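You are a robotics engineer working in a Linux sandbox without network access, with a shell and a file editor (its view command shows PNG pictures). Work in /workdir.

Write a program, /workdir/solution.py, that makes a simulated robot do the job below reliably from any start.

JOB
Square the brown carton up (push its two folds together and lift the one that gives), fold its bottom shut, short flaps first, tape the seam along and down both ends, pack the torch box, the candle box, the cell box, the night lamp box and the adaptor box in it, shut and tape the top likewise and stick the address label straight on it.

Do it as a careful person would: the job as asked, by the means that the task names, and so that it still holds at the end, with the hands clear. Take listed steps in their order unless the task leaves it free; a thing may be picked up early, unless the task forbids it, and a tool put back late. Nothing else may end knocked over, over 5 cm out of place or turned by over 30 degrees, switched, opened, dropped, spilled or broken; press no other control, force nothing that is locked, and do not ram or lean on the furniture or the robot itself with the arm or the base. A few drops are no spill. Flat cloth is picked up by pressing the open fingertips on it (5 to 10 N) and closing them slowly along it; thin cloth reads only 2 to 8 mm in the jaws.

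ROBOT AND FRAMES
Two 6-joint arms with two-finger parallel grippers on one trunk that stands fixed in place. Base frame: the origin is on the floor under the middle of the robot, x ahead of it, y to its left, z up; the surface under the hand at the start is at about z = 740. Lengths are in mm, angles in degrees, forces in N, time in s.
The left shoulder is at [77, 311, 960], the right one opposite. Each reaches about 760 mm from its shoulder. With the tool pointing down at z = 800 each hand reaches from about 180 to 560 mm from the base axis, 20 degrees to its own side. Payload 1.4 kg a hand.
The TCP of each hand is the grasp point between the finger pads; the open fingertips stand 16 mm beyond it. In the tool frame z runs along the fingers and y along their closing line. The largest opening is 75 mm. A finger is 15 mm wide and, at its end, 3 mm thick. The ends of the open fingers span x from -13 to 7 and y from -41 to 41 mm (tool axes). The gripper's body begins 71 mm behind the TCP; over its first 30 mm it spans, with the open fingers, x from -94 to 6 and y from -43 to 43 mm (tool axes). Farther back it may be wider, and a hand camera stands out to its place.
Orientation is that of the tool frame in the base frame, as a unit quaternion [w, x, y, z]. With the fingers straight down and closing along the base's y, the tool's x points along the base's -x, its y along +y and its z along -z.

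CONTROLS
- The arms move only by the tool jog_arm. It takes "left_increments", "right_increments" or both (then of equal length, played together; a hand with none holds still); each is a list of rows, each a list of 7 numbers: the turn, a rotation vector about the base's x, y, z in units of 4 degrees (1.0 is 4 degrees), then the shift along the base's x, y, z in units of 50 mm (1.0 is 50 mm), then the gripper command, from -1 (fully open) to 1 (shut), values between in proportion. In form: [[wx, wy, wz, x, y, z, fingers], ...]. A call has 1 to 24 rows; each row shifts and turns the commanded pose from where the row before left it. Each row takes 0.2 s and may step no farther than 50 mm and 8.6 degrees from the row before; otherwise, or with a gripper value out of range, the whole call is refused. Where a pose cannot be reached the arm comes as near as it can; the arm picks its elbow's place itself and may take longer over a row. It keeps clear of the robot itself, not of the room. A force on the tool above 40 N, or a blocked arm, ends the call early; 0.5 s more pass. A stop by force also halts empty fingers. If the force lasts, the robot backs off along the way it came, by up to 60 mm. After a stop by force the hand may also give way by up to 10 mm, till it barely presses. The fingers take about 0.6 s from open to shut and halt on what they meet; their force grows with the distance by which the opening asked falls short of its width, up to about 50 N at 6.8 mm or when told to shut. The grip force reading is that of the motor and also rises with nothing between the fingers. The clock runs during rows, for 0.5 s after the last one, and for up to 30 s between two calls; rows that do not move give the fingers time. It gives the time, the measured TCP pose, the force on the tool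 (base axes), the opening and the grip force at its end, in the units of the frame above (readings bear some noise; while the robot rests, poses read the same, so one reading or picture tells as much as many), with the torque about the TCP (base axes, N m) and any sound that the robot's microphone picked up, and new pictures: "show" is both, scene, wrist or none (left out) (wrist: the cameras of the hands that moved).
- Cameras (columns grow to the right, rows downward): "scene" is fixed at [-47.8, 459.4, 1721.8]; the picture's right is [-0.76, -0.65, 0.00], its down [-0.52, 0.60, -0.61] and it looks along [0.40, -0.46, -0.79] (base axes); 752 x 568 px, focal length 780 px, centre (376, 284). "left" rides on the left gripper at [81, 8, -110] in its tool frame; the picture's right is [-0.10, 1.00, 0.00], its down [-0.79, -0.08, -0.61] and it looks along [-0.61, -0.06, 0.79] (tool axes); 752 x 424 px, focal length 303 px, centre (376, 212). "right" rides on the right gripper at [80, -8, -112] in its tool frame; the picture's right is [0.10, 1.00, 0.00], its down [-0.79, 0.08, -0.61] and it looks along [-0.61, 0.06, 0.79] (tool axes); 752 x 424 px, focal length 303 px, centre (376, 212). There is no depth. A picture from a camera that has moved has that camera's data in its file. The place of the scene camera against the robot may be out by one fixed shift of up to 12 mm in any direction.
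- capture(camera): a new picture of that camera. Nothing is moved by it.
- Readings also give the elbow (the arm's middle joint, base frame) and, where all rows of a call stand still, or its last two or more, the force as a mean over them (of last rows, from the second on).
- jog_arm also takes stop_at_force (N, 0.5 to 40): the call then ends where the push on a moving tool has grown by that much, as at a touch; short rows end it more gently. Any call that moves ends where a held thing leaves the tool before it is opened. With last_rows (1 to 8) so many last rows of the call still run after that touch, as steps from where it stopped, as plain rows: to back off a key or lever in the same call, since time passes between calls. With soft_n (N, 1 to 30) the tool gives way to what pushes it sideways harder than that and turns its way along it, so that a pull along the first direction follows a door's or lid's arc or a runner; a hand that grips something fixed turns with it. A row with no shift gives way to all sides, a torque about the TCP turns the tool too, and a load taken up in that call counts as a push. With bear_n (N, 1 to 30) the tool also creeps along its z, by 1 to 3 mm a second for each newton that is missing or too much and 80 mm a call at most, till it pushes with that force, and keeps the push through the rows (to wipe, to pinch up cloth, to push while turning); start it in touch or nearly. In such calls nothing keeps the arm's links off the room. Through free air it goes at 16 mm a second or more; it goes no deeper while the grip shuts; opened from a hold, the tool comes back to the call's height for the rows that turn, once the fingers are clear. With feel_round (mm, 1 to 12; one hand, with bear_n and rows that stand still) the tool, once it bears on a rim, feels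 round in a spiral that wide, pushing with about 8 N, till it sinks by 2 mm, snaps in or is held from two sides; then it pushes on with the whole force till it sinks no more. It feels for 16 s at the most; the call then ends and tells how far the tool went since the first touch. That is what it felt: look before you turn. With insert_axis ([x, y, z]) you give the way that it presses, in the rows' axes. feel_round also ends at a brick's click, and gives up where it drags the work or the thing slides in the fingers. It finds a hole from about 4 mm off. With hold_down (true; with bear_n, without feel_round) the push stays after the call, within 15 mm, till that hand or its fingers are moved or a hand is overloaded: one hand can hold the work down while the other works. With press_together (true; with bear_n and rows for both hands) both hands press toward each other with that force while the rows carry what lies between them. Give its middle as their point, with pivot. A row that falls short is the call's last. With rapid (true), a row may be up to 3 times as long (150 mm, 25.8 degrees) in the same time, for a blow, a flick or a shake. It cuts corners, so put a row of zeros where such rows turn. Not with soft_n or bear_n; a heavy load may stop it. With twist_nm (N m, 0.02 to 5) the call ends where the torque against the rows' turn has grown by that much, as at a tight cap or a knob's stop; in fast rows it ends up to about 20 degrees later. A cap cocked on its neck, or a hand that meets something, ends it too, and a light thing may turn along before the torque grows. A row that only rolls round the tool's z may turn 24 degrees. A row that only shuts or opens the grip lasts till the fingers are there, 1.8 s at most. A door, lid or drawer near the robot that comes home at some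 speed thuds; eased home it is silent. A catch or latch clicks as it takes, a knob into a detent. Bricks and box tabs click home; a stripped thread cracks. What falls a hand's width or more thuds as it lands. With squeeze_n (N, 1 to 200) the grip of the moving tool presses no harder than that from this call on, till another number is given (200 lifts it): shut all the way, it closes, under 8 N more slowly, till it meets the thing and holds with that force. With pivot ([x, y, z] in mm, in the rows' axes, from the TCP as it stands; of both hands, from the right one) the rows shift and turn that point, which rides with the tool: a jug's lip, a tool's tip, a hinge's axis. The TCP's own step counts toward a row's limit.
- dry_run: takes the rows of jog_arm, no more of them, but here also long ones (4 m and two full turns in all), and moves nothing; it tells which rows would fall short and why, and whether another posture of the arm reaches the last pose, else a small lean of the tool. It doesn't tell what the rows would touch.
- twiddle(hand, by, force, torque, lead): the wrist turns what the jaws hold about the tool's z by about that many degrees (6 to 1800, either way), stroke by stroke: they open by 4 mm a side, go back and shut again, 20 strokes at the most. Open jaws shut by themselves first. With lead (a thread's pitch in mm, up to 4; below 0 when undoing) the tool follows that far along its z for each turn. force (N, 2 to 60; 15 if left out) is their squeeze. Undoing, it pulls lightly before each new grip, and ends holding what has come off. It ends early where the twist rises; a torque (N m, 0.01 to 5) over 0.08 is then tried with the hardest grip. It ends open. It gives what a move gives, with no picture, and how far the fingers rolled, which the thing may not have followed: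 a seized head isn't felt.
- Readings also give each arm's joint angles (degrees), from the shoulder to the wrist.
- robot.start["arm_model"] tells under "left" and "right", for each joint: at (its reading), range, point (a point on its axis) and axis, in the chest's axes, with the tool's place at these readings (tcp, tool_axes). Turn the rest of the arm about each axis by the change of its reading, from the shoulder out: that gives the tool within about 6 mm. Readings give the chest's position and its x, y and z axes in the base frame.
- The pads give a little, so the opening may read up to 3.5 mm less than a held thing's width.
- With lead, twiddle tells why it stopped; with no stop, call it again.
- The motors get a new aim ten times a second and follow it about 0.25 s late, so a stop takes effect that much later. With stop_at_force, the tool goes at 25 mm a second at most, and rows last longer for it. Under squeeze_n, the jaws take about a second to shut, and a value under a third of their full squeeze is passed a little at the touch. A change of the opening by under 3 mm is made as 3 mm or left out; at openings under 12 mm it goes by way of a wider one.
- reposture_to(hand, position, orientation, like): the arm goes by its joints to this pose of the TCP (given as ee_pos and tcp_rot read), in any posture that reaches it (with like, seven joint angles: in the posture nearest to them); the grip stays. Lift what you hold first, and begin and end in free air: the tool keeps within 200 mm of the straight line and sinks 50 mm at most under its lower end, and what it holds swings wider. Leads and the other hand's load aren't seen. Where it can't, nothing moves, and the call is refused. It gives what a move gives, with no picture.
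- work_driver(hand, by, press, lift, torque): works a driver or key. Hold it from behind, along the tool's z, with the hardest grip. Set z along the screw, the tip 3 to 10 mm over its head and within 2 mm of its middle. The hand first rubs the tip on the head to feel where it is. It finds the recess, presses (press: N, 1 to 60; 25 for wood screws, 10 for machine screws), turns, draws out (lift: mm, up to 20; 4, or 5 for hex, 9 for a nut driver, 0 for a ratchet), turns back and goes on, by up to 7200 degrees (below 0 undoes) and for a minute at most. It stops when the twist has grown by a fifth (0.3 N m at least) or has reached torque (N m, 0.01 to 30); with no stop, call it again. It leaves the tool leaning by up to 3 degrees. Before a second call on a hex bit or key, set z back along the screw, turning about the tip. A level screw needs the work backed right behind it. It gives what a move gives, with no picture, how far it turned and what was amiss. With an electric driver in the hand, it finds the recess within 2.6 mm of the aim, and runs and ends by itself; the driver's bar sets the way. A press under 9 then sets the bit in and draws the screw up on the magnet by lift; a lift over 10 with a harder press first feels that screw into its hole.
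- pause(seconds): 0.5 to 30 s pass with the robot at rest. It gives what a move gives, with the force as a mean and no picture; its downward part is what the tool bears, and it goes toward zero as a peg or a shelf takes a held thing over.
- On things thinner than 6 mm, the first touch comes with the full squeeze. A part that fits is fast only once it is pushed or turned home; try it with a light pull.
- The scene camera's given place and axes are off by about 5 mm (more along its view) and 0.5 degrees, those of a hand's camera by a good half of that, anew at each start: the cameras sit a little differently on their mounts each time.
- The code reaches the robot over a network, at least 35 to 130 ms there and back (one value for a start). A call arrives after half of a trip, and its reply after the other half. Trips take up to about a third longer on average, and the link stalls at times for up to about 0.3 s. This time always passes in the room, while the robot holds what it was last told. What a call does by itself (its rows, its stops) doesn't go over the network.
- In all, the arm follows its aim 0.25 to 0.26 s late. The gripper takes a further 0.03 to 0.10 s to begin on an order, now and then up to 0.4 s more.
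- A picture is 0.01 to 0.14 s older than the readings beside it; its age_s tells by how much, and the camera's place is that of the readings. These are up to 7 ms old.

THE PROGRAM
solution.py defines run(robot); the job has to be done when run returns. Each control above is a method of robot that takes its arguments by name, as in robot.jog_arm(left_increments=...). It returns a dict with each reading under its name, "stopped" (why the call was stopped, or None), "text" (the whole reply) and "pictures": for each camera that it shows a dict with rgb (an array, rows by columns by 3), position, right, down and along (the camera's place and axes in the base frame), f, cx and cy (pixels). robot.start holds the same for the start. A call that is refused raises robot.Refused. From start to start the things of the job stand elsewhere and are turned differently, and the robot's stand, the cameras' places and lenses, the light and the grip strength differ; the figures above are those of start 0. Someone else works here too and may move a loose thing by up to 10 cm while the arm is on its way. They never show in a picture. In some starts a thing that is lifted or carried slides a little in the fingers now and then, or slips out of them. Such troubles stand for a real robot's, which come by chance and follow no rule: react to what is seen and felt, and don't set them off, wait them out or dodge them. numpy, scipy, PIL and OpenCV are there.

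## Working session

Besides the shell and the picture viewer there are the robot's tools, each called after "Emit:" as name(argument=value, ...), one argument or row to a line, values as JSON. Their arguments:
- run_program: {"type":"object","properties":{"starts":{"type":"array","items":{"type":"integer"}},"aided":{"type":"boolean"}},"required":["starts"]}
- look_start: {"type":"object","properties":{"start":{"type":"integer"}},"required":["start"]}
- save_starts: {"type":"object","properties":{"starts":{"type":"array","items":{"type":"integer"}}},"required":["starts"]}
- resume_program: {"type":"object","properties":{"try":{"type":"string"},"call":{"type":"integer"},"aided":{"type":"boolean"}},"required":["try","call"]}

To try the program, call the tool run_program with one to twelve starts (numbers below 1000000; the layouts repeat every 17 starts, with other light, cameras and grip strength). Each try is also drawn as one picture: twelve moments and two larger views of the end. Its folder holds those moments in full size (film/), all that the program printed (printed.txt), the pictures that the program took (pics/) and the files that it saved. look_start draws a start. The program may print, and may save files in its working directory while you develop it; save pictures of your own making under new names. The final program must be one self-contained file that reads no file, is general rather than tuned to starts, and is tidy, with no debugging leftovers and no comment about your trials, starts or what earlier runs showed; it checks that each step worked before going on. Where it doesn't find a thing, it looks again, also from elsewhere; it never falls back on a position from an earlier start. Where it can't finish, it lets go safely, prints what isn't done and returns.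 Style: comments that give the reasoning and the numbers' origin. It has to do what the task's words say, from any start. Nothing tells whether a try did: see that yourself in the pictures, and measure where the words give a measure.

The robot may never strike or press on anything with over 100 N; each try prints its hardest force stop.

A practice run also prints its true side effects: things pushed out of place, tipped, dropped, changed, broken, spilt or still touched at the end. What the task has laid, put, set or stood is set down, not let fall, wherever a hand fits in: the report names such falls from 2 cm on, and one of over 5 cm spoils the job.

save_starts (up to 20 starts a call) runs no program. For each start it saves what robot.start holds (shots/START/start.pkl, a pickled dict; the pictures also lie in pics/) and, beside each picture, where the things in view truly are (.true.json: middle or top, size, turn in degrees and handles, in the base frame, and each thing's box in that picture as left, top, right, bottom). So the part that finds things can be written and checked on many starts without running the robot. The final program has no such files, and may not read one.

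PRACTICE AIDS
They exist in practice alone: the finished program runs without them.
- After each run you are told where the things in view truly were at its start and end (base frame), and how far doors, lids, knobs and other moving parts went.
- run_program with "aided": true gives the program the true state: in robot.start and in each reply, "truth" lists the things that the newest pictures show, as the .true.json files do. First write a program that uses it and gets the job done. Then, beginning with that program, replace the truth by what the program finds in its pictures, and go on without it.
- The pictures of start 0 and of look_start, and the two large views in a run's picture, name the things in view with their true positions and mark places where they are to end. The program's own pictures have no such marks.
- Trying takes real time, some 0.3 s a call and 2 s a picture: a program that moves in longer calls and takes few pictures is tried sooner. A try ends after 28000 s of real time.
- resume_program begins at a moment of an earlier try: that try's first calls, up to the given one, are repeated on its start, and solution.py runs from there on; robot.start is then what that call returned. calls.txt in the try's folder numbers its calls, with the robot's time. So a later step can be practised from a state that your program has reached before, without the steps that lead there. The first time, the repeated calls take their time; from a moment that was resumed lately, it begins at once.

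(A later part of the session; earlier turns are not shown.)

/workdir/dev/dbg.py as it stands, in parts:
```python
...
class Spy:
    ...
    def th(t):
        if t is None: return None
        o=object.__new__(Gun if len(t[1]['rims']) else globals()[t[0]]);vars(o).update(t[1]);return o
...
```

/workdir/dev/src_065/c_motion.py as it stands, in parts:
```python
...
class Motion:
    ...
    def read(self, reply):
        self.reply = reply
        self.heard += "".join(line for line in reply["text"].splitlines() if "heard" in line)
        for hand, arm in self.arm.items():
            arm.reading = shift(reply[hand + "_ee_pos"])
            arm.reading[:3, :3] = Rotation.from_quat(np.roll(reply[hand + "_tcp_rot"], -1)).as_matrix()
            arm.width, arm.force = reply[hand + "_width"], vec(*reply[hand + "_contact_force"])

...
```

Emit:
run_program(
  starts=[118,103,109,112,104,115,107,114,102,105],
  aided=true,
)

```text
start 118: the program ran to its end; ended at 90 s after 51 calls; force stops 0; side effects: none; picture: runs/065_start118/film.png
truly, at the start (base frame, mm): brown carton middle [510.0, -115.0, 742.0], turned -90.0 degrees; torch box middle [398.0, 259.0, 759.0], turned 34.0 degrees; brown carton inside top [465.0, -115.0, 818.0], turned -90.0 degrees; candle box middle [586.0, 135.0, 755.0], turned -74.0 degrees; cell box middle [710.0, 148.0, 752.0], turned -31.0 degrees; night lamp box middle [556.0, 259.0, 760.0], turned 3.0 degrees; adaptor box middle [691.0, -37.0, 760.0], turned -101.0 degrees; address label middle [730.0, -360.0, 815.0], turned -90.0 degrees; leaking battery middle [475.0, 380.0, 771.0], turned -90.0 degrees; lantern hood middle [555.0, 530.0, 874.0], turned -90.0 degrees; red tape gun middle [539.0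, -501.0, 769.0], turned 2.0 degrees; lantern globe middle [555.0, 530.0, 834.0], turned -90.0 degrees; reflector middle [555.0, 530.0, 820.0], turned -90.0 degrees; lamp unit middle [555.0, 530.0, 821.0], turned -90.0 degrees; screw collar middle [555.0, 530.0, 797.0], turned -90.0 degrees; brown carton right bottom flap middle [425.0, -300.0, 744.0], turned to -0.0 degrees (shut 90.0, open 0.0)
truly, at the end (base frame, mm): brown carton middle [510.0, -115.0, 742.0], turned -90.0 degrees; torch box middle [398.0, 259.0, 759.0], turned 34.0 degrees; brown carton inside top [465.0, -115.0, 818.0], turned -90.0 degrees; candle box middle [586.0, 135.0, 755.0], turned -74.0 degrees; cell box middle [710.0, 148.0, 752.0], turned -31.0 degrees; night lamp box middle [556.0, 259.0, 760.0], turned 3.0 degrees; adaptor box middle [691.0, -37.0, 760.0], turned -101.0 degrees; address label middle [730.0, -360.0, 815.0], turned -90.0 degrees; leaking battery middle [475.0, 380.0, 771.0], turned -90.0 degrees; scrap tray middle [625.0, 365.0, 755.0], turned -93.0 degrees; brown carton left bottom flap middle [425.0, -80.0, 748.0], turned to 0.0 degrees (shut 90.0, open 0.0); lamp unit middle [555.0, 530.0, 821.0], turned -90.0 degrees; reflector middle [555.0, 530.0, 820.0], turned -90.0 degrees; screw collar middle [555.0, 530.0, 797.0], turned -90.0 degrees; lantern globe middle [555.0, 530.0, 834.0], turned -90.0 degrees; lantern base middle [555.0, 530.0, 766.0], turned -90.0 degrees
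truly, parts that move: brown carton right bottom flap turns from 90 (shut) to 0 (open) degrees: -0 at the start, -0 to -0 on the way, -0 at the end; brown carton back bottom flap turns from 90 (shut) to 0 (open) degrees: 0 at the start, 0 to 0 on the way, 0 at the end; brown carton back wall turns from 90 (shut) to 0 (open) degrees: 178 at the start, 178 to 178 on the way, 178 at the end; brown carton front bottom flap turns from 90 (shut) to 0 (open) degrees: 0 at the start, 0 to 0 on the way, 0 at the end; brown carton left bottom flap turns from 90 (shut) to 0 (open) degrees: 0 at the start, 0 to 0 on the way, 0 at the end; brown carton left wall turns from 90 (shut) to 0 (open) degrees: 2 at the start, 2 to 2 on the way, 2 at the end; brown carton left top flap turns from 90 (shut) to 0 (open) degrees: 0 at the start, 0 to 0 on the way, 0 at the end; brown carton front top flap turns from 90 (shut) to 0 (open) degrees: 0 at the start, 0 to 0 on the way, 0 at the end

start 103: the program ran to its end; ended at 95 s after 51 calls; force stops 0; side effects: none; picture: runs/065_start103/film.png
truly, at the start (base frame, mm): brown carton middle [285.0, -4.0, 742.0], turned -91.0 degrees; torch box middle [236.0, 354.0, 759.0], turned -23.0 degrees; brown carton inside top [241.0, -4.0, 818.0], turned -91.0 degrees; candle box middle [294.0, 196.0, 755.0], turned -8.0 degrees; cell box middle [460.0, 220.0, 752.0], turned -161.0 degrees; night lamp box middle [463.0, 332.0, 760.0], turned -158.0 degrees; adaptor box middle [513.0, 43.0, 760.0], turned 20.0 degrees; address label middle [503.0, -177.0, 815.0], turned -105.0 degrees; brown carton left wall middle [286.0, 31.0, 748.0], turned to 2.0 degrees (shut 90.0, open 0.0); brown carton back wall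 middle [283.0, -154.0, 751.0], turned to 178.0 degrees (shut 90.0, open 0.0); brown carton front bottom flap middle [196.0, -3.0, 742.0], turned to 0.0 degrees (shut 90.0, open 0.0); brown carton left bottom flap middle [201.0, 32.0, 748.0], turned to 0.0 degrees (shut 90.0, open 0.0); brown carton back bottom flap middle [194.0, -153.0, 751.0], turned to 0.0 degrees (shut 90.0, open 0.0); brown carton front top flap middle [374.0, -5.0, 742.0], turned to 0.0 degrees (shut 90.0, open 0.0); brown carton left top flap middle [371.0, 30.0, 748.0], turned to 0.0 degrees (shut 90.0, open 0.0); brown carton back top flap middle [372.0, -155.0, 751.0], turned to 0.0 degrees (shut 90.0, open 0.0)
truly, at the end (base frame, mm): brown carton middle [285.0, -4.0, 742.0], turned -91.0 degrees; torch box middle [236.0, 354.0, 759.0], turned -23.0 degrees; brown carton inside top [241.0, -4.0, 818.0], turned -91.0 degrees; candle box middle [294.0, 196.0, 755.0], turned -8.0 degrees; cell box middle [460.0, 220.0, 752.0], turned -161.0 degrees; night lamp box middle [463.0, 332.0, 760.0], turned -158.0 degrees; adaptor box middle [513.0, 43.0, 760.0], turned 20.0 degrees; address label middle [503.0, -177.0, 815.0], turned -105.0 degrees; brown carton left wall middle [286.0, 31.0, 748.0], turned to 2.0 degrees (shut 90.0, open 0.0); brown carton left top flap middle [371.0, 30.0, 748.0], turned to 0.0 degrees (shut 90.0, open 0.0); brown carton left bottom flap middle [201.0, 32.0, 748.0], turned to 0.0 degrees (shut 90.0, open 0.0); brown carton front top flap middle [374.0, -5.0, 742.0], turned to 0.0 degrees (shut 90.0, open 0.0); brown carton front bottom flap middle [196.0, -3.0, 742.0], turned to 0.0 degrees (shut 90.0, open 0.0); red tape gun middle [350.0, -390.0, 769.0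], turned 5.0 degrees; leaking battery middle [275.0, 530.0, 771.0], turned -90.0 degrees; scrap tray middle [425.0, 515.0, 755.0], turned -93.0 degrees
truly, parts that move: brown carton left wall turns from 90 (shut) to 0 (open) degrees: 2 at the start, 2 to 2 on the way, 2 at the end; brown carton back wall turns from 90 (shut) to 0 (open) degrees: 178 at the start, 178 to 178 on the way, 178 at the end; brown carton front bottom flap turns from 90 (shut) to 0 (open) degrees: 0 at the start, 0 to 0 on the way, 0 at the end; brown carton left bottom flap turns from 90 (shut) to 0 (open) degrees: 0 at the start, 0 to 0 on the way, 0 at the end; brown carton back bottom flap turns from 90 (shut) to 0 (open) degrees: 0 at the start, 0 to 0 on the way, 0 at the end; brown carton front top flap turns from 90 (shut) to 0 (open) degrees: 0 at the start, 0 to 0 on the way, 0 at the end; brown carton left top flap turns from 90 (shut) to 0 (open) degrees: 0 at the start, 0 to 0 on the way, 0 at the end; brown carton back top flap turns from 90 (shut) to 0 (open) degrees: 0 at the start, 0 to 0 on the way, 0 at the end

start 109: the program ran to its end; ended at 90 s after 51 calls; force stops 0; side effects: none; picture: runs/065_start109/film.png
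truly, at the start (base frame, mm): brown carton middle [459.0, -157.0, 742.0], turned -89.0 degrees; torch box middle [555.0, 4.0, 759.0], turned -3.0 degrees; brown carton inside top [414.0, -158.0, 818.0], turned -89.0 degrees; candle box middle [373.0, 42.0, 755.0], turned 155.0 degrees; cell box middle [548.0, 123.0, 752.0], turned 152.0 degrees; night lamp box middle [455.0, 157.0, 760.0], turned -102.0 degrees; adaptor box middle [703.0, 127.0, 760.0], turned -91.0 degrees; address label middle [688.0, -383.0, 815.0], turned -102.0 degrees; lantern hood middle [505.0, 480.0, 874.0], turned -90.0 degrees; leaking battery middle [425.0, 330.0, 771.0], turned -90.0 degrees; lantern globe middle [505.0, 480.0, 834.0], turned -90.0 degrees; reflector middle [505.0, 480.0, 820.0], turned -90.0 degrees; lamp unit middle [505.0, 480.0, 821.0], turned -90.0 degrees; screw collar middle [505.0, 480.0, 797.0], turned -90.0 degrees; lantern base middle [505.0, 480.0, 766.0], turned -90.0 degrees; brown carton right bottom flap middle [376.0, -343.0, 744.0], turned to -0.0 degrees (shut 90.0, open 0.0)
truly, at the end (base frame, mm): brown carton middle [459.0, -157.0, 742.0], turned -89.0 degrees; torch box middle [555.0, 4.0, 759.0], turned -3.0 degrees; brown carton inside top [414.0, -158.0, 818.0], turned -89.0 degrees; candle box middle [373.0, 42.0, 755.0], turned 155.0 degrees; cell box middle [548.0, 123.0, 752.0], turned 152.0 degrees; night lamp box middle [455.0, 157.0, 760.0], turned -102.0 degrees; adaptor box middle [703.0, 127.0, 760.0], turned -91.0 degrees; address label middle [688.0, -383.0, 815.0], turned -102.0 degrees; brown carton left top flap middle [544.0, -121.0, 748.0], turned to 0.0 degrees (shut 90.0, open 0.0); brown carton left wall middle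 [459.0, -122.0, 748.0], turned to 2.0 degrees (shut 90.0, open 0.0); brown carton front top flap middle [548.0, -156.0, 742.0], turned to 0.0 degrees (shut 90.0, open 0.0); brown carton left bottom flap middle [374.0, -123.0, 748.0], turned to 0.0 degrees (shut 90.0, open 0.0); brown carton front bottom flap middle [370.0, -158.0, 742.0], turned to 0.0 degrees (shut 90.0, open 0.0); brown carton back top flap middle [550.0, -306.0, 751.0], turned to 0.0 degrees (shut 90.0, open 0.0); scrap tray middle [575.0, 315.0, 755.0], turned -93.0 degrees; brown carton back wall middle [461.0, -307.0, 751.0], turned to 178.0 degrees (shut 90.0, open 0.0)
truly, parts that move: brown carton right bottom flap turns from 90 (shut) to 0 (open) degrees: -0 at the start, -0 to -0 on the way, -0 at the end; brown carton back bottom flap turns from 90 (shut) to 0 (open) degrees: 0 at the start, 0 to 0 on the way, 0 at the end; brown carton back wall turns from 90 (shut) to 0 (open) degrees: 178 at the start, 178 to 178 on the way, 178 at the end; brown carton front bottom flap turns from 90 (shut) to 0 (open) degrees: 0 at the start, 0 to 0 on the way, 0 at the end; brown carton back top flap turns from 90 (shut) to 0 (open) degrees: 0 at the start, 0 to 0 on the way, 0 at the end; brown carton left bottom flap turns from 90 (shut) to 0 (open) degrees: 0 at the start, 0 to 0 on the way, 0 at the end; brown carton left wall turns from 90 (shut) to 0 (open) degrees: 2 at the start, 2 to 2 on the way, 2 at the end; brown carton left top flap turns from 90 (shut) to 0 (open) degrees: 0 at the start, 0 to 0 on the way, 0 at the end

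start 112: the program ran to its end; ended at 89 s after 51 calls; force stops 0; side effects: none; picture: runs/065_start112/film.png
truly, at the start (base frame, mm): brown carton middle [377.0, -77.0, 742.0], turned -84.0 degrees; torch box middle [500.0, 255.0, 759.0], turned 158.0 degrees; brown carton inside top [333.0, -81.0, 818.0], turned -84.0 degrees; candle box middle [376.0, 134.0, 755.0], turned 164.0 degrees; cell box middle [605.0, 89.0, 752.0], turned -116.0 degrees; night lamp box middle [671.0, 215.0, 760.0], turned -164.0 degrees; adaptor box middle [597.0, -139.0, 760.0], turned -12.0 degrees; address label middle [677.0, -294.0, 815.0], turned -78.0 degrees; brown carton back wall middle [392.0, -226.0, 751.0], turned to 178.0 degrees (shut 90.0, open 0.0); brown carton back bottom flap middle [303.0, -234.0, 751.0], turned to 0.0 degrees (shut 90.0, open 0.0); brown carton right wall middle [395.0, -261.0, 744.0], turned to 2.0 degrees (shut 90.0, open 0.0); brown carton front bottom flap middle [289.0, -85.0, 742.0], turned to 0.0 degrees (shut 90.0, open 0.0); brown carton right bottom flap middle [311.0, -269.0, 744.0], turned to -0.0 degrees (shut 90.0, open 0.0); leaking battery middle [425.0, 430.0, 771.0], turned -90.0 degrees; brown carton left wall middle [374.0, -42.0, 748.0], turned to 2.0 degrees (shut 90.0, open 0.0); brown carton back top flap middle [480.0, -217.0, 751.0], turned to 0.0 degrees (shut 90.0, open 0.0)
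truly, at the end (base frame, mm): brown carton middle [377.0, -77.0, 742.0], turned -84.0 degrees; torch box middle [500.0, 255.0, 759.0], turned 158.0 degrees; brown carton inside top [333.0, -81.0, 818.0], turned -84.0 degrees; candle box middle [376.0, 134.0, 755.0], turned 164.0 degrees; cell box middle [605.0, 89.0, 752.0], turned -116.0 degrees; night lamp box middle [671.0, 215.0, 760.0], turned -164.0 degrees; adaptor box middle [597.0, -139.0, 760.0], turned -12.0 degrees; address label middle [677.0, -294.0, 815.0], turned -78.0 degrees; brown carton back top flap middle [480.0, -217.0, 751.0], turned to 0.0 degrees (shut 90.0, open 0.0); brown carton front top flap middle [466.0, -68.0, 742.0], turned to 0.0 degrees (shut 90.0, open 0.0); brown carton right top flap middle [480.0, -253.0, 744.0], turned to -0.0 degrees (shut 90.0, open 0.0); brown carton left top flap middle [458.0, -33.0, 748.0], turned to 0.0 degrees (shut 90.0, open 0.0); label feeder middle [702.0, -288.0, 777.0], turned -78.0 degrees; brown carton back wall middle [392.0, -226.0, 751.0], turned to 178.0 degrees (shut 90.0, open 0.0); brown carton right wall middle [395.0, -261.0, 744.0], turned to 2.0 degrees (shut 90.0, open 0.0); brown carton left wall middle [374.0, -42.0, 748.0], turned to 2.0 degrees (shut 90.0, open 0.0)
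truly, parts that move: brown carton back wall turns from 90 (shut) to 0 (open) degrees: 178 at the start, 178 to 178 on the way, 178 at the end; brown carton back bottom flap turns from 90 (shut) to 0 (open) degrees: 0 at the start, 0 to 0 on the way, 0 at the end; brown carton right wall turns from 90 (shut) to 0 (open) degrees: 2 at the start, 2 to 2 on the way, 2 at the end; brown carton front bottom flap turns from 90 (shut) to 0 (open) degrees: 0 at the start, 0 to 0 on the way, 0 at the end; brown carton right bottom flap turns from 90 (shut) to 0 (open) degrees: -0 at the start, -0 to -0 on the way, -0 at the end; brown carton left wall turns from 90 (shut) to 0 (open) degrees: 2 at the start, 2 to 2 on the way, 2 at the end; brown carton back top flap turns from 90 (shut) to 0 (open) degrees: 0 at the start, 0 to 0 on the way, 0 at the end; brown carton left bottom flap turns from 90 (shut) to 0 (open) degrees: 0 at the start, 0 to 0 on the way, 0 at the end

start 104: the program ran to its end; ended at 88 s after 51 calls; force stops 0; side effects: none; picture: runs/065_start104/film.png
truly, at the start (base frame, mm): brown carton middle [425.0, -13.0, 742.0], turned -89.0 degrees; torch box middle [395.0, 249.0, 759.0], turned -177.0 degrees; brown carton inside top [380.0, -14.0, 818.0], turned -89.0 degrees; candle box middle [575.0, 169.0, 755.0], turned -67.0 degrees; cell box middle [408.0, 336.0, 752.0], turned 20.0 degrees; night lamp box middle [394.0, 169.0, 760.0], turned -74.0 degrees; adaptor box middle [639.0, -28.0, 760.0], turned -106.0 degrees; address label middle [654.0, -234.0, 815.0], turned -108.0 degrees; brown carton left bottom flap middle [339.0, 21.0, 748.0], turned to 0.0 degrees (shut 90.0, open 0.0); red tape gun middle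 [427.0, -345.0, 769.0], turned 6.0 degrees; brown carton left wall middle [424.0, 22.0, 748.0], turned to 2.0 degrees (shut 90.0, open 0.0); brown carton front bottom flap middle [336.0, -14.0, 742.0], turned to 0.0 degrees (shut 90.0, open 0.0); leaking battery middle [375.0, 480.0, 771.0], turned -90.0 degrees; brown carton left top flap middle [509.0, 23.0, 748.0], turned to 0.0 degrees (shut 90.0, open 0.0); brown carton right bottom flap middle [342.0, -199.0, 744.0], turned to -0.0 degrees (shut 90.0, open 0.0); brown carton front top flap middle [513.0, -12.0, 742.0], turned to 0.0 degrees (shut 90.0, open 0.0)
truly, at the end (base frame, mm): brown carton middle [425.0, -13.0, 742.0], turned -89.0 degrees; torch box middle [395.0, 249.0, 759.0], turned -177.0 degrees; brown carton inside top [380.0, -14.0, 818.0], turned -89.0 degrees; candle box middle [575.0, 169.0, 755.0], turned -67.0 degrees; cell box middle [408.0, 336.0, 752.0], turned 20.0 degrees; night lamp box middle [394.0, 169.0, 760.0], turned -74.0 degrees; adaptor box middle [639.0, -28.0, 760.0], turned -106.0 degrees; address label middle [654.0, -234.0, 815.0], turned -108.0 degrees; brown carton left top flap middle [509.0, 23.0, 748.0], turned to 0.0 degrees (shut 90.0, open 0.0); brown carton front top flap middle [513.0, -12.0, 742.0], turned to 0.0 degrees (shut 90.0, open 0.0); brown carton left wall middle [424.0, 22.0, 748.0], turned to 2.0 degrees (shut 90.0, open 0.0); carton leaflet middle [820.0, 116.0, 873.0], turned -91.0 degrees; brown carton left bottom flap middle [339.0, 21.0, 748.0], turned to 0.0 degrees (shut 90.0, open 0.0); scrap tray middle [525.0, 465.0, 755.0], turned -93.0 degrees; brown carton front bottom flap middle [336.0, -14.0, 742.0], turned to 0.0 degrees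 (shut 90.0, open 0.0); red tape gun middle [427.0, -345.0, 769.0], turned 6.0 degrees
truly, parts that move: brown carton left bottom flap turns from 90 (shut) to 0 (open) degrees: 0 at the start, 0 to 0 on the way, 0 at the end; brown carton left wall turns from 90 (shut) to 0 (open) degrees: 2 at the start, 2 to 2 on the way, 2 at the end; brown carton front bottom flap turns from 90 (shut) to 0 (open) degrees: 0 at the start, 0 to 0 on the way, 0 at the end; brown carton left top flap turns from 90 (shut) to 0 (open) degrees: 0 at the start, 0 to 0 on the way, 0 at the end; brown carton right bottom flap turns from 90 (shut) to 0 (open) degrees: -0 at the start, -0 to -0 on the way, -0 at the end; brown carton front top flap turns from 90 (shut) to 0 (open) degrees: 0 at the start, 0 to 0 on the way, 0 at the end; brown carton back bottom flap turns from 90 (shut) to 0 (open) degrees: 0 at the start, 0 to 0 on the way, 0 at the end; brown carton right wall turns from 90 (shut) to 0 (open) degrees: 2 at the start, 2 to 2 on the way, 2 at the end

start 115: the program ran to its end; ended at 108 s after 64 calls; force stops 0; side effects: none; picture: runs/065_start115/film.png
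truly, at the start (base frame, mm): brown carton middle [467.0, -45.0, 742.0], turned -91.0 degrees; torch box middle [662.0, 232.0, 759.0], turned 159.0 degrees; brown carton inside top [423.0, -44.0, 818.0], turned -91.0 degrees; candle box middle [392.0, 127.0, 755.0], turned 15.0 degrees; cell box middle [527.0, 169.0, 752.0], turned 144.0 degrees; night lamp box middle [673.0, -106.0, 760.0], turned -136.0 degrees; adaptor box middle [666.0, 47.0, 760.0], turned -83.0 degrees; address label middle [648.0, -294.0, 815.0], turned -83.0 degrees; brown carton back bottom flap middle [376.0, -193.0, 751.0], turned to 0.0 degrees (shut 90.0, open 0.0); brown carton front bottom flap middle [378.0, -43.0, 742.0], turned to 0.0 degrees (shut 90.0, open 0.0); brown carton left bottom flap middle [383.0, -8.0, 748.0], turned to 0.0 degrees (shut 90.0, open 0.0); brown carton back wall middle [464.0, -195.0, 751.0], turned to 178.0 degrees (shut 90.0, open 0.0); leaking battery middle [425.0, 430.0, 771.0], turned -90.0 degrees; brown carton left wall middle [468.0, -10.0, 748.0], turned to 2.0 degrees (shut 90.0, open 0.0); lantern hood middle [505.0, 580.0, 874.0], turned -90.0 degrees; lantern globe middle [505.0, 580.0, 834.0], turned -90.0 degrees
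truly, at the end (base frame, mm): brown carton middle [464.0, -104.0, 742.0], turned -107.0 degrees; torch box middle [662.0, 232.0, 759.0], turned 159.0 degrees; brown carton inside top [421.0, -91.0, 818.0], turned -107.0 degrees; candle box middle [456.0, 94.0, 755.0], turned 16.0 degrees; cell box middle [527.0, 169.0, 752.0], turned 144.0 degrees; night lamp box middle [673.0, -106.0, 760.0], turned -136.0 degrees; adaptor box middle [666.0, 47.0, 760.0], turned -83.0 degrees; address label middle [648.0, -294.0, 815.0], turned -83.0 degrees; brown carton left bottom flap middle [393.0, -46.0, 748.0], turned to 0.0 degrees (shut 90.0, open 0.0); brown carton front bottom flap middle [379.0, -78.0, 742.0], turned to 0.0 degrees (shut 90.0, open 0.0); brown carton left wall middle [474.0, -70.0, 748.0], turned to 2.0 degrees (shut 90.0, open 0.0); brown carton left top flap middle [555.0, -95.0, 748.0], turned to 0.0 degrees (shut 90.0, open 0.0); brown carton front top flap middle [549.0, -130.0, 742.0], turned to 0.0 degrees (shut 90.0, open 0.0); leaking battery middle [425.0, 430.0, 771.0], turned -90.0 degrees; brown carton back bottom flap middle [335.0, -221.0, 751.0], turned to 0.0 degrees (shut 90.0, open 0.0); scrap tray middle [575.0, 415.0, 755.0], turned -93.0 degrees
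truly, parts that move: brown carton back bottom flap turns from 90 (shut) to 0 (open) degrees: 0 at the start, 0 to 0 on the way, 0 at the end; brown carton front bottom flap turns from 90 (shut) to 0 (open) degrees: 0 at the start, 0 to 0 on the way, 0 at the end; brown carton left bottom flap turns from 90 (shut) to 0 (open) degrees: 0 at the start, 0 to 0 on the way, 0 at the end; brown carton back wall turns from 90 (shut) to 0 (open) degrees: 178 at the start, 178 to 178 on the way, 178 at the end; brown carton left wall turns from 90 (shut) to 0 (open) degrees: 2 at the start, 2 to 2 on the way, 2 at the end; brown carton back top flap turns from 90 (shut) to 0 (open) degrees: 0 at the start, 0 to 0 on the way, 0 at the end; brown carton front top flap turns from 90 (shut) to 0 (open) degrees: 0 at the start, 0 to 0 on the way, 0 at the end; brown carton left top flap turns from 90 (shut) to 0 (open) degrees: 0 at the start, 0 to 0 on the way, 0 at the end

start 107: the program ran to its end; ended at 83 s after 51 calls; force stops 0; side effects: none; picture: runs/065_start107/film.png
truly, at the start (base frame, mm): brown carton middle [410.0, 35.0, 742.0], turned -90.0 degrees; torch box middle [402.0, 399.0, 759.0], turned -8.0 degrees; brown carton inside top [365.0, 35.0, 818.0], turned -90.0 degrees; candle box middle [284.0, 288.0, 755.0], turned 93.0 degrees; cell box middle [648.0, 256.0, 752.0], turned -21.0 degrees; night lamp box middle [490.0, 240.0, 760.0], turned -4.0 degrees; adaptor box middle [606.0, 55.0, 760.0], turned -100.0 degrees; address label middle [630.0, -210.0, 815.0], turned -90.0 degrees; brown carton back bottom flap middle [321.0, -115.0, 751.0], turned to 0.0 degrees (shut 90.0, open 0.0); brown carton front bottom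 flap middle [321.0, 35.0, 742.0], turned to 0.0 degrees (shut 90.0, open 0.0); brown carton left bottom flap middle [325.0, 70.0, 748.0], turned to 0.0 degrees (shut 90.0, open 0.0); brown carton back wall middle [410.0, -115.0, 751.0], turned to 178.0 degrees (shut 90.0, open 0.0); brown carton left wall middle [410.0, 70.0, 748.0], turned to 2.0 degrees (shut 90.0, open 0.0); brown carton back top flap middle [499.0, -115.0, 751.0], turned to 0.0 degrees (shut 90.0, open 0.0); brown carton left top flap middle [495.0, 70.0, 748.0], turned to 0.0 degrees (shut 90.0, open 0.0); brown carton front top flap middle [499.0, 35.0, 742.0], turned to 0.0 degrees (shut 90.0, open 0.0)
truly, at the end (base frame, mm): brown carton middle [410.0, 35.0, 742.0], turned -90.0 degrees; torch box middle [402.0, 399.0, 759.0], turned -8.0 degrees; brown carton inside top [365.0, 35.0, 818.0], turned -90.0 degrees; candle box middle [284.0, 288.0, 755.0], turned 93.0 degrees; cell box middle [648.0, 256.0, 752.0], turned -21.0 degrees; night lamp box middle [490.0, 240.0, 760.0], turned -4.0 degrees; adaptor box middle [606.0, 55.0, 760.0], turned -100.0 degrees; address label middle [630.0, -210.0, 815.0], turned -90.0 degrees; brown carton left top flap middle [495.0, 70.0, 748.0], turned to 0.0 degrees (shut 90.0, open 0.0); brown carton left wall middle [410.0, 70.0, 748.0], turned to 2.0 degrees (shut 90.0, open 0.0); brown carton front top flap middle [499.0, 35.0, 742.0], turned to 0.0 degrees (shut 90.0, open 0.0); brown carton left bottom flap middle [325.0, 70.0, 748.0], turned to 0.0 degrees (shut 90.0, open 0.0); brown carton front bottom flap middle [321.0, 35.0, 742.0], turned to 0.0 degrees (shut 90.0, open 0.0); scrap tray middle [525.0, 515.0, 755.0], turned -93.0 degrees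; leaking battery middle [375.0, 530.0, 771.0], turned -90.0 degrees; carton leaflet middle [804.0, 120.0, 873.0], turned -90.0 degrees
truly, parts that move: brown carton back bottom flap turns from 90 (shut) to 0 (open) degrees: 0 at the start, 0 to 0 on the way, 0 at the end; brown carton front bottom flap turns from 90 (shut) to 0 (open) degrees: 0 at the start, 0 to 0 on the way, 0 at the end; brown carton left bottom flap turns from 90 (shut) to 0 (open) degrees: 0 at the start, 0 to 0 on the way, 0 at the end; brown carton back wall turns from 90 (shut) to 0 (open) degrees: 178 at the start, 178 to 178 on the way, 178 at the end; brown carton left wall turns from 90 (shut) to 0 (open) degrees: 2 at the start, 2 to 2 on the way, 2 at the end; brown carton back top flap turns from 90 (shut) to 0 (open) degrees: 0 at the start, 0 to 0 on the way, 0 at the end; brown carton left top flap turns from 90 (shut) to 0 (open) degrees: 0 at the start, 0 to 0 on the way, 0 at the end; brown carton front top flap turns from 90 (shut) to 0 (open) degrees: 0 at the start, 0 to 0 on the way, 0 at the end

start 114: the program ran to its end; ended at 84 s after 51 calls; force stops 0; side effects: none; picture: runs/065_start114/film.png
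truly, at the start (base frame, mm): brown carton middle [410.0, 35.0, 742.0], turned -90.0 degrees; torch box middle [343.0, 399.0, 759.0], turned 116.0 degrees; brown carton inside top [365.0, 35.0, 818.0], turned -90.0 degrees; candle box middle [605.0, 250.0, 755.0], turned -42.0 degrees; cell box middle [471.0, 354.0, 752.0], turned -162.0 degrees; night lamp box middle [302.0, 205.0, 760.0], turned -101.0 degrees; adaptor box middle [663.0, 0.0, 760.0], turned -79.0 degrees; address label middle [630.0, -210.0, 815.0], turned -90.0 degrees; leaking battery middle [375.0, 530.0, 771.0], turned -90.0 degrees; lantern hood middle [455.0, 680.0, 874.0], turned -90.0 degrees; lantern globe middle [455.0, 680.0, 834.0], turned -90.0 degrees; reflector middle [455.0, 680.0, 820.0], turned -90.0 degrees; lamp unit middle [455.0, 680.0, 821.0], turned -90.0 degrees; screw collar middle [455.0, 680.0, 797.0], turned -90.0 degrees; red tape gun middle [439.0, -351.0, 769.0], turned 2.0 degrees; lantern base middle [455.0, 680.0, 766.0], turned -90.0 degrees
truly, at the end (base frame, mm): brown carton middle [410.0, 35.0, 742.0], turned -90.0 degrees; torch box middle [343.0, 399.0, 759.0], turned 116.0 degrees; brown carton inside top [365.0, 35.0, 818.0], turned -90.0 degrees; candle box middle [605.0, 250.0, 755.0], turned -42.0 degrees; cell box middle [471.0, 354.0, 752.0], turned -162.0 degrees; night lamp box middle [302.0, 205.0, 760.0], turned -101.0 degrees; adaptor box middle [663.0, 0.0, 760.0], turned -79.0 degrees; address label middle [630.0, -210.0, 815.0], turned -90.0 degrees; brown carton left bottom flap middle [325.0, 70.0, 748.0], turned to 0.0 degrees (shut 90.0, open 0.0); brown carton left wall middle [410.0, 70.0, 748.0], turned to 2.0 degrees (shut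 90.0, open 0.0); brown carton front bottom flap middle [321.0, 35.0, 742.0], turned to 0.0 degrees (shut 90.0, open 0.0); brown carton left top flap middle [495.0, 70.0, 748.0], turned to 0.0 degrees (shut 90.0, open 0.0); brown carton front top flap middle [499.0, 35.0, 742.0], turned to 0.0 degrees (shut 90.0, open 0.0); leaking battery middle [375.0, 530.0, 771.0], turned -90.0 degrees; brown carton back bottom flap middle [321.0, -115.0, 751.0], turned to 0.0 degrees (shut 90.0, open 0.0); red tape gun middle [439.0, -351.0, 769.0], turned 2.0 degrees
truly, parts that move: brown carton right bottom flap turns from 90 (shut) to 0 (open) degrees: -0 at the start, -0 to -0 on the way, -0 at the end; brown carton right wall turns from 90 (shut) to 0 (open) degrees: 2 at the start, 2 to 2 on the way, 2 at the end; brown carton back bottom flap turns from 90 (shut) to 0 (open) degrees: 0 at the start, 0 to 0 on the way, 0 at the end; brown carton back wall turns from 90 (shut) to 0 (open) degrees: 178 at the start, 178 to 178 on the way, 178 at the end; brown carton right top flap turns from 90 (shut) to 0 (open) degrees: -0 at the start, -0 to -0 on the way, -0 at the end; brown carton left top flap turns from 90 (shut) to 0 (open) degrees: 0 at the start, 0 to 0 on the way, 0 at the end; brown carton left wall turns from 90 (shut) to 0 (open) degrees: 2 at the start, 2 to 2 on the way, 2 at the end; brown carton left bottom flap turns from 90 (shut) to 0 (open) degrees: 0 at the start, 0 to 0 on the way, 0 at the end

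start 102: the program ran to its end; ended at 94 s after 51 calls; force stops 0; side effects: none; picture: runs/065_start102/film.png
truly, at the start (base frame, mm): brown carton middle [357.0, -87.0, 742.0], turned -97.0 degrees; torch box middle [278.0, 232.0, 759.0], turned 166.0 degrees; brown carton inside top [313.0, -81.0, 818.0], turned -97.0 degrees; candle box middle [257.0, 123.0, 755.0], turned 158.0 degrees; cell box middle [394.0, 113.0, 752.0], turned -141.0 degrees; night lamp box middle [498.0, 177.0, 760.0], turned 177.0 degrees; adaptor box middle [508.0, 80.0, 760.0], turned -115.0 degrees; address label middle [618.0, -350.0, 815.0], turned -74.0 degrees; brown carton back bottom flap middle [249.0, -224.0, 751.0], turned to 0.0 degrees (shut 90.0, open 0.0); brown carton back wall middle [337.0, -236.0, 751.0], turned to 178.0 degrees (shut 90.0, open 0.0); brown carton front bottom flap middle [269.0, -76.0, 742.0], turned to 0.0 degrees (shut 90.0, open 0.0); brown carton left bottom flap middle [277.0, -41.0, 748.0], turned to 0.0 degrees (shut 90.0, open 0.0); brown carton left wall middle [361.0, -52.0, 748.0], turned to 2.0 degrees (shut 90.0, open 0.0); brown carton back top flap middle [425.0, -247.0, 751.0], turned to 0.0 degrees (shut 90.0, open 0.0); brown carton front top flap middle [445.0, -99.0, 742.0], turned to 0.0 degrees (shut 90.0, open 0.0); brown carton left top flap middle [446.0, -63.0, 748.0], turned to 0.0 degrees (shut 90.0, open 0.0)
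truly, at the end (base frame, mm): brown carton middle [357.0, -87.0, 742.0], turned -97.0 degrees; torch box middle [278.0, 232.0, 759.0], turned 166.0 degrees; brown carton inside top [313.0, -81.0, 818.0], turned -97.0 degrees; candle box middle [257.0, 123.0, 755.0], turned 158.0 degrees; cell box middle [394.0, 113.0, 752.0], turned -141.0 degrees; night lamp box middle [498.0, 177.0, 760.0], turned 177.0 degrees; adaptor box middle [563.0, 56.0, 760.0], turned -117.0 degrees; address label middle [618.0, -350.0, 815.0], turned -74.0 degrees; brown carton left top flap middle [446.0, -63.0, 748.0], turned to 0.0 degrees (shut 90.0, open 0.0); carton leaflet middle [728.0, 57.0, 873.0], turned -84.0 degrees; brown carton front top flap middle [445.0, -99.0, 742.0], turned to 0.0 degrees (shut 90.0, open 0.0); brown carton left wall middle [361.0, -52.0, 748.0], turned to 2.0 degrees (shut 90.0, open 0.0); brown carton left bottom flap middle [277.0, -41.0, 748.0], turned to 0.0 degrees (shut 90.0, open 0.0); brown carton front bottom flap middle [269.0, -76.0, 742.0], turned to 0.0 degrees (shut 90.0, open 0.0); scrap tray middle [475.0, 415.0, 755.0], turned -93.0 degrees; red tape gun middle [392.0, -435.0, 769.0], turned -3.0 degrees
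truly, parts that move: brown carton back bottom flap turns from 90 (shut) to 0 (open) degrees: 0 at the start, 0 to 0 on the way, 0 at the end; brown carton back wall turns from 90 (shut) to 0 (open) degrees: 178 at the start, 178 to 178 on the way, 178 at the end; brown carton front bottom flap turns from 90 (shut) to 0 (open) degrees: 0 at the start, 0 to 0 on the way, 0 at the end; brown carton left bottom flap turns from 90 (shut) to 0 (open) degrees: 0 at the start, 0 to 0 on the way, 0 at the end; brown carton left wall turns from 90 (shut) to 0 (open) degrees: 2 at the start, 2 to 2 on the way, 2 at the end; brown carton back top flap turns from 90 (shut) to 0 (open) degrees: 0 at the start, 0 to 0 on the way, 0 at the end; brown carton front top flap turns from 90 (shut) to 0 (open) degrees: 0 at the start, 0 to 0 on the way, 0 at the end; brown carton left top flap turns from 90 (shut) to 0 (open) degrees: 0 at the start, 0 to 0 on the way, 0 at the end

start 105: the program ran to its end; ended at 113 s after 64 calls; force stops 0; side effects: none; picture: runs/065_start105/film.png
truly, at the start (base frame, mm): brown carton middle [467.0, -10.0, 742.0], turned -82.0 degrees; torch box middle [336.0, 298.0, 759.0], turned 4.0 degrees; brown carton inside top [423.0, -16.0, 818.0], turned -82.0 degrees; candle box middle [330.0, 175.0, 755.0], turned -66.0 degrees; cell box middle [512.0, 279.0, 752.0], turned -51.0 degrees; night lamp box middle [647.0, 275.0, 760.0], turned 104.0 degrees; adaptor box middle [643.0, 174.0, 760.0], turned 120.0 degrees; address label middle [659.0, -273.0, 815.0], turned -104.0 degrees; brown carton front bottom flap middle [379.0, -23.0, 742.0], turned to 0.0 degrees (shut 90.0, open 0.0); brown carton left bottom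 flap middle [378.0, 12.0, 748.0], turned to 0.0 degrees (shut 90.0, open 0.0); brown carton back bottom flap middle [401.0, -171.0, 751.0], turned to 0.0 degrees (shut 90.0, open 0.0); brown carton left wall middle [462.0, 25.0, 748.0], turned to 2.0 degrees (shut 90.0, open 0.0); brown carton back wall middle [489.0, -158.0, 751.0], turned to 178.0 degrees (shut 90.0, open 0.0); leaking battery middle [375.0, 480.0, 771.0], turned -90.0 degrees; lantern hood middle [455.0, 630.0, 874.0], turned -90.0 degrees; lantern globe middle [455.0, 630.0, 834.0], turned -90.0 degrees
truly, at the end (base frame, mm): brown carton middle [505.0, -59.0, 742.0], turned -114.0 degrees; torch box middle [336.0, 298.0, 759.0], turned 4.0 degrees; brown carton inside top [464.0, -41.0, 818.0], turned -114.0 degrees; candle box middle [330.0, 175.0, 755.0], turned -66.0 degrees; cell box middle [512.0, 279.0, 752.0], turned -51.0 degrees; night lamp box middle [647.0, 275.0, 760.0], turned 104.0 degrees; adaptor box middle [643.0, 174.0, 760.0], turned 120.0 degrees; address label middle [659.0, -273.0, 815.0], turned -104.0 degrees; brown carton left bottom flap middle [441.0, 7.0, 748.0], turned to 0.0 degrees (shut 90.0, open 0.0); brown carton front bottom flap middle [423.0, -23.0, 742.0], turned to 0.0 degrees (shut 90.0, open 0.0); brown carton right wall middle [430.0, -229.0, 744.0], turned to 2.0 degrees (shut 90.0, open 0.0); brown carton right bottom flap middle [352.0, -194.0, 744.0], turned to -0.0 degrees (shut 90.0, open 0.0); brown carton back wall middle [444.0, -196.0, 751.0], turned to 178.0 degrees (shut 90.0, open 0.0); brown carton back bottom flap middle [363.0, -161.0, 751.0], turned to 0.0 degrees (shut 90.0, open 0.0); brown carton left wall middle [519.0, -27.0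, 748.0], turned to 2.0 degrees (shut 90.0, open 0.0); brown carton right top flap middle [508.0, -263.0, 744.0], turned to -0.0 degrees (shut 90.0, open 0.0)
truly, parts that move: brown carton front bottom flap turns from 90 (shut) to 0 (open) degrees: 0 at the start, 0 to 0 on the way, 0 at the end; brown carton left bottom flap turns from 90 (shut) to 0 (open) degrees: 0 at the start, 0 to 0 on the way, 0 at the end; brown carton back bottom flap turns from 90 (shut) to 0 (open) degrees: 0 at the start, 0 to 0 on the way, 0 at the end; brown carton left wall turns from 90 (shut) to 0 (open) degrees: 2 at the start, 2 to 2 on the way, 2 at the end; brown carton back wall turns from 90 (shut) to 0 (open) degrees: 178 at the start, 178 to 178 on the way, 178 at the end; brown carton front top flap turns from 90 (shut) to 0 (open) degrees: 0 at the start, 0 to 0 on the way, 0 at the end; brown carton left top flap turns from 90 (shut) to 0 (open) degrees: 0 at the start, 0 to 0 on the way, 0 at the end; brown carton back top flap turns from 90 (shut) to 0 (open) degrees: 0 at the start, 0 to 0 on the way, 0 at the end
```

```bash
cd /workdir && tail -20 runs/065_start118/out.txt; cat runs/065_start118/printed.txt | tail -20; tail -12 runs/065_start115/out.txt; cat dev/build.py; tail -60 dev/dbg.py
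```

```text
  plan move the torch box [ -3.5  38.3   0.1   0.8 680.  211.4   2.4] risk 0.68
     why risk10:9 risk150:211 | | | | | |
  by left 0
   #51 [510, -115, 742] yaw -90.0 tilt 0 lw=2 rw=2
END line 2622, in fetch_boxes
    carry_box(bot, *plan)
    ~~~~~~~~~^^^^^^^^^^^^
  File "solution.py", line 2595, in carry_box
    pick_box(bot, hand, box.name, grip)
    ~~~~~~~~^^^^^^^^^^^^^^^^^^^^^^^^^^^
  File "solution.py", line 2511, in pick_box
    bot.hover(hand, name, lambda box: at_and_over(box.pose @ grip)[1], span(bot.things[name]))
    ~~~~~~~~~^^^^^^^^^^^^^^^^^^^^^^^^^^^^^^^^^^^^^^^^^^^^^^^^^^^^^^^^^^^^^^^^^^^^^^^^^^^^^^^^^
  File "solution.py", line 1370, in hover
    seen = self.glance(name, [hand, "scene"])
  File "solution.py", line 2949, in glance
    with open('glances.pkl','ab') as f: pickle.dump((bot.robot.n,name,tuple(cameras),state(bot),pack(list(a))),f)
                                        ~~~~~~~~~~~^^^^^^^^^^^^^^^^^^^^^^^^^^^^^^^^^^^^^^^^^^^^^^^^^^^^^^^^^^^^^^
_pickle.PicklingError: Can't pickle <class '<run_path>.Carton'>: import of module '<run_path>' failed

    pick_box(bot, hand, box.name, grip)
    ~~~~~~~~^^^^^^^^^^^^^^^^^^^^^^^^^^^
  File "solution.py", line 2511, in pick_box
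    bot.hover(hand, name, lambda box: at_and_over(box.pose @ grip)[1], span(bot.things[name]))
    ~~~~~~~~~^^^^^^^^^^^^^^^^^^^^^^^^^^^^^^^^^^^^^^^^^^^^^^^^^^^^^^^^^^^^^^^^^^^^^^^^^^^^^^^^^
  File "solution.py", line 1370, in hover
    seen = self.glance(name, [hand, "scene"])
  File "solution.py", line 2949, in glance
    with open('glances.pkl','ab') as f: pickle.dump((bot.robot.n,name,tuple(cameras),state(bot),pack(list(a))),f)
                                        ~~~~~~~~~~~^^^^^^^^^^^^^^^^^^^^^^^^^^^^^^^^^^^^^^^^^^^^^^^^^^^^^^^^^^^^^^
_pickle.PicklingError: Can't pickle <class '<run_path>.Carton'>: import of module '<run_path>' failed

"""python dev/build.py final | debug [--to K] [--tries N] [--resume RUN K] [extra.py]"""
import sys,glob,re,base64,pickle
A=sys.argv[1:];src=''.join(open(f).read() for f in sorted(glob.glob('/workdir/src/[a-z]_*.py')))
def opt(k,d): return A[A.index(k)+1] if k in A else d
if A[0]=='final': src=''.join(l for l in src.splitlines(True) if '# DEBUG' not in l)
else:
    S=None;first=0
    if '--resume' in A:
        run,first=A[A.index('--resume')+1:][:2];b=open(f'/workdir/runs/{run}/state_{first}.pkl','rb').read();S=base64.b64encode(b);print('resume at call',pickle.loads(b)['n'])
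    src+='\n'+open('/workdir/dev/dbg.py').read()+f"\ndef run(robot): debug_run(robot,{first},{opt('--to',99)},{S!r},{opt('--tries',9)})\n"
    for a in A:
        if a.endswith('.py'): src+=open('/workdir/dev/'+a).read()
compile(src,'s','exec');open('/workdir/solution.py','w').write(src)
def judge(bot,name,thing):
    T=bot.robot.T;G=bot.robot.G;o=['   see #%d %s %.2f'%(bot.robot.n,name,thing.proof)]
    if name=='carton':
        o+=[origin(thing.pose).round(),heading(thing.pose),'c',thing.corner,thing.flaps[0].round()]
        if 'brown carton' in T: o+=['err',min((place(G@thing.wall(s),(CARD/2,0,0))-T['brown carton']['centre'] for s in (LEFT,RIGHT)),key=norm).round(),'|',brief(T)]
    else:
        t=T.get({'gun':'red tape gun','feeder':'address label','label':'address label'}.get(name,name));o+=[origin(thing.pose).round(),heading(thing.pose)]
        if t: o+=['err',(place(G@thing.pose,(93.3,17.5,0) if name=='gun' else (0,0,0))-t['centre']).round(),wrap(heading(G@thing.pose)-t['yaw'],90),'tilt',t.get('tilt')]
    log(*o)
def state(bot):
    th=lambda t:None if t is None else (type(t).__name__,vars(t))
    return dict(things={n:th(t) for n,t in bot.things.items()},cams={n:vars(c) for n,c in bot.cameras.items()},G=bot.robot.G,
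        arms={h:dict({k:v for k,v in vars(a).items() if k not in('ideal',)},held=th(a.held)) for h,a in bot.arm.items()},
        rest={k:v for k,v in vars(bot).items() if k not in('robot','arm','things','cameras','reply')},n=bot.robot.n)
def restore(bot,S):
    def th(t):
        if t is None: return None
        o=object.__new__(Gun if len(t[1]['rims']) else globals()[t[0]]);vars(o).update(t[1]);return o
    bot.things={n:th(t) for n,t in S['things'].items()};bot.things.update({n:Box(n,t.pose,2*t.parts[0][1]) for n,t in bot.things.items() if n in BOXES});vars(bot).update(S['rest']);bot.robot.G=S['G'];bot.robot.n=S['n']
    for n,c in S['cams'].items(): vars(bot.cameras[n]).update(c)
    for h,a in S['arms'].items(): vars(bot.arm[h]).update(a,held=th(a['held']))
def explain(risk,row):
    g=globals();old=g['nearness'];o=[]
    def spy(gap,scale):
        v=old(gap,scale)
        if np.max(v)>.22:
            n=sys._getframe(1).f_code.co_name
            o.append(f"{ {('<genexpr>',2):'finger',('<genexpr>',4):'palm',('<genexpr>',7):'arm',('<genexpr>',5):'load',('risk',3):'joint',('risk',5):'pair',('way_in_risk',6):'rim',('way_in_risk',3):'wall'}.get((n,scale),n+str(scale))}:{np.min(gap):.0f}")
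        if sys._getframe(1).f_code.co_name=='risk' and scale==3: o.insert(len(o)-(np.max(v)>.1),'|')
        return v
    g['nearness']=spy;risk(row[None]);g['nearness']=old;log('     why',*o)
#--
def pack(v): return ('thing',type(v).__name__,vars(v)) if isinstance(v,Thing) else [pack(x) for x in v] if isinstance(v,list) else v
_glance=Watcher.glance
def glance(bot,name,cameras,*a,**k):
    with open('glances.pkl','ab') as f: pickle.dump((bot.robot.n,name,tuple(cameras),state(bot),pack(list(a))),f)
    return _glance(bot,name,cameras,*a,**k)
Watcher.glance=glance
def debug_run(robot,first=0,last=99,S=None,tries=9):
    spy=Spy(robot);t0=time.process_time();end='all done'
    if S:
        a=Motion.anchor;Motion.anchor=lambda *a:None;bot=Watcher(spy);Motion.anchor=a;restore(bot,pickle.loads(base64.b64decode(S)))
    else: bot=Watcher(spy)
    k=-1;name='survey'
    try:
        if not S:
            perform(bot,Watcher.survey,3);t=spy.T.get('brown carton')
            if t:
                c=Carton(np.eye(4),2.);P=shift(*t['centre'][:2],TABLE+CARD)@rz(t['yaw']+90)@np.array([[0,0,-1,0],[-1,0,0,0],[0,1,0,0],[0,0,0,1.]])@shift(-origin(c.wall(RIGHT)))
                spy.G=P@inverse(bot.things['carton'].pose)
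            log('gauge',origin(spy.G),heading(spy.G),*[a.offset for a in bot.arm.values()])
            for n,t in bot.things.items(): judge(bot,n,t)
        for k,(name,step,n) in list(enumerate(STEPS))[first:last]:
            log('== %d %s call %d t=%.0f cpu=%.0f'%(k,name,spy.n,spy.t,time.process_time()-t0));pickle.dump(state(bot),open('state_%d.pkl'%k,'wb'))
            perform(bot,step,min(n,tries))
        pickle.dump(state(bot),open('state_%d.pkl'%(k+1),'wb'));log('== end call %d t=%.0f cpu=%.0f'%(spy.n,spy.t,time.process_time()-t0))
        bot.rest(*HANDS)
    except (Trouble,robot.Refused) as e: end='%d %s: %s'%(k,name,e)
    except Exception: end=traceback.format_exc()[-900:]
    peek(bot);log('END',end)
```

```bash
cd /workdir && python - <<'E'
s=open('dev/dbg.py').read()
s=s.replace("if k not in('robot','arm','things','cameras','reply')},n=bot.robot.n)","if k not in('robot','arm','things','cameras','reply','to_pack')},to_pack=th(bot.to_pack),n=bot.robot.n)")
s=s.replace("bot.robot.G=S['G'];","bot.to_pack=th(S.get('to_pack'));bot.robot.G=S['G'];")
open('dev/dbg.py','w').write(s)
E
grep -n "to_pack" dev/*.py src/*.py | cut -c1-160; python dev/build.py debug --tries 14 --to 1
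```

```text
dev/dbg.py:46:        rest={k:v for k,v in vars(bot).items() if k not in('robot','arm','things','cameras','reply','to_pack')},to_pack=th(bot.to_pack),n=bot.robo
dev/dbg.py:51:    bot.things={n:th(t) for n,t in S['things'].items()};bot.things.update({n:Box(n,t.pose,2*t.parts[0][1]) for n,t in bot.things.items() if n in B
src/e_plan.py:80:        self.picked_from = self.gun_home = self.work_pose = self.to_pack = self.label_grip = None
src/j_pack.py:84:    if bot.to_pack is None:
src/j_pack.py:87:        bot.to_pack = upright.but(pose=work_place(bot, upright)[0])
src/j_pack.py:88:    return bot.blocks("carton", *list(BOXES)[:list(BOXES).index(name) + 1]) + bot.to_pack.blocks()
src/j_pack.py:201:    bot.to_pack = bot.things["carton"]
```

Emit:
run_program(
  starts=[118],
  aided=true,
)

```text
start 118: the program ran to its end; ended at 223 s after 136 calls; force stops 0; side effects: none; picture: runs/066_start118/film.png
truly, at the start (base frame, mm): brown carton middle [510.0, -115.0, 742.0], turned -90.0 degrees; torch box middle [398.0, 259.0, 759.0], turned 34.0 degrees; brown carton inside top [465.0, -115.0, 818.0], turned -90.0 degrees; candle box middle [586.0, 135.0, 755.0], turned -74.0 degrees; cell box middle [710.0, 148.0, 752.0], turned -31.0 degrees; night lamp box middle [556.0, 259.0, 760.0], turned 3.0 degrees; adaptor box middle [691.0, -37.0, 760.0], turned -101.0 degrees; address label middle [730.0, -360.0, 815.0], turned -90.0 degrees; leaking battery middle [475.0, 380.0, 771.0], turned -90.0 degrees; lantern hood middle [555.0, 530.0, 874.0], turned -90.0 degrees; red tape gun middle [539.0, -501.0, 769.0], turned 2.0 degrees; lantern globe middle [555.0, 530.0, 834.0], turned -90.0 degrees; reflector middle [555.0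, 530.0, 820.0], turned -90.0 degrees; lamp unit middle [555.0, 530.0, 821.0], turned -90.0 degrees; screw collar middle [555.0, 530.0, 797.0], turned -90.0 degrees; brown carton right bottom flap middle [425.0, -300.0, 744.0], turned to -0.0 degrees (shut 90.0, open 0.0)
truly, at the end (base frame, mm): brown carton middle [514.0, -104.0, 742.0], turned -87.0 degrees; torch box middle [666.0, 213.0, 759.0], turned 3.0 degrees; candle box middle [586.0, 135.0, 755.0], turned -74.0 degrees; cell box middle [710.0, 148.0, 752.0], turned -31.0 degrees; night lamp box middle [556.0, 259.0, 760.0], turned 3.0 degrees; adaptor box middle [691.0, -37.0, 760.0], turned -101.0 degrees; address label middle [730.0, -360.0, 815.0], turned -90.0 degrees; brown carton right bottom flap middle [435.0, -218.0, 819.0], turned to -0.4 degrees (shut 90.0, open 0.0); brown carton back bottom flap middle [425.0, -103.0, 895.0], turned to 1.2 degrees (shut 90.0, open 0.0); brown carton right wall middle [519.0, -213.0, 819.0], turned to 91.8 degrees (shut 90.0, open 0.0); brown carton back wall middle [514.0, -99.0, 895.0], turned to 88.2 degrees (shut 90.0, open 0.0); leaking battery middle [475.0, 380.0, 771.0], turned -90.0 degrees; lantern hood middle [555.0, 530.0, 874.0], turned -90.0 degrees; lantern globe middle [555.0, 530.0, 834.0], turned -90.0 degrees; reflector middle [555.0, 530.0, 820.0], turned -90.0 degrees; brown carton right top flap middle [604.0, -209.0, 819.0], turned to -0.0 degrees (shut 90.0, open 0.0)
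truly, parts that move: brown carton right bottom flap turns from 90 (shut) to 0 (open) degrees: -0 at the start, -0.4 to -0 on the way, -0.4 at the end; brown carton back bottom flap turns from 90 (shut) to 0 (open) degrees: 0 at the start, 0 to 2.6 on the way, 1.2 at the end; brown carton back wall turns from 90 (shut) to 0 (open) degrees: 178 at the start, 45 to 178 on the way, 88.2 at the end; brown carton front bottom flap turns from 90 (shut) to 0 (open) degrees: 0 at the start, -0.1 to 0.3 on the way, 0.1 at the end; brown carton left bottom flap turns from 90 (shut) to 0 (open) degrees: 0 at the start, 0 to 0 on the way, 0 at the end; brown carton left wall turns from 90 (shut) to 0 (open) degrees: 2 at the start, 2 to 104.4 on the way, 91.8 at the end; brown carton left top flap turns from 90 (shut) to 0 (open) degrees: 0 at the start, 0 to 0 on the way, 0 at the end; brown carton front top flap turns from 90 (shut) to 0 (open) degrees: 0 at the start, 0 to 1.3 on the way, 1.3 at the end
```

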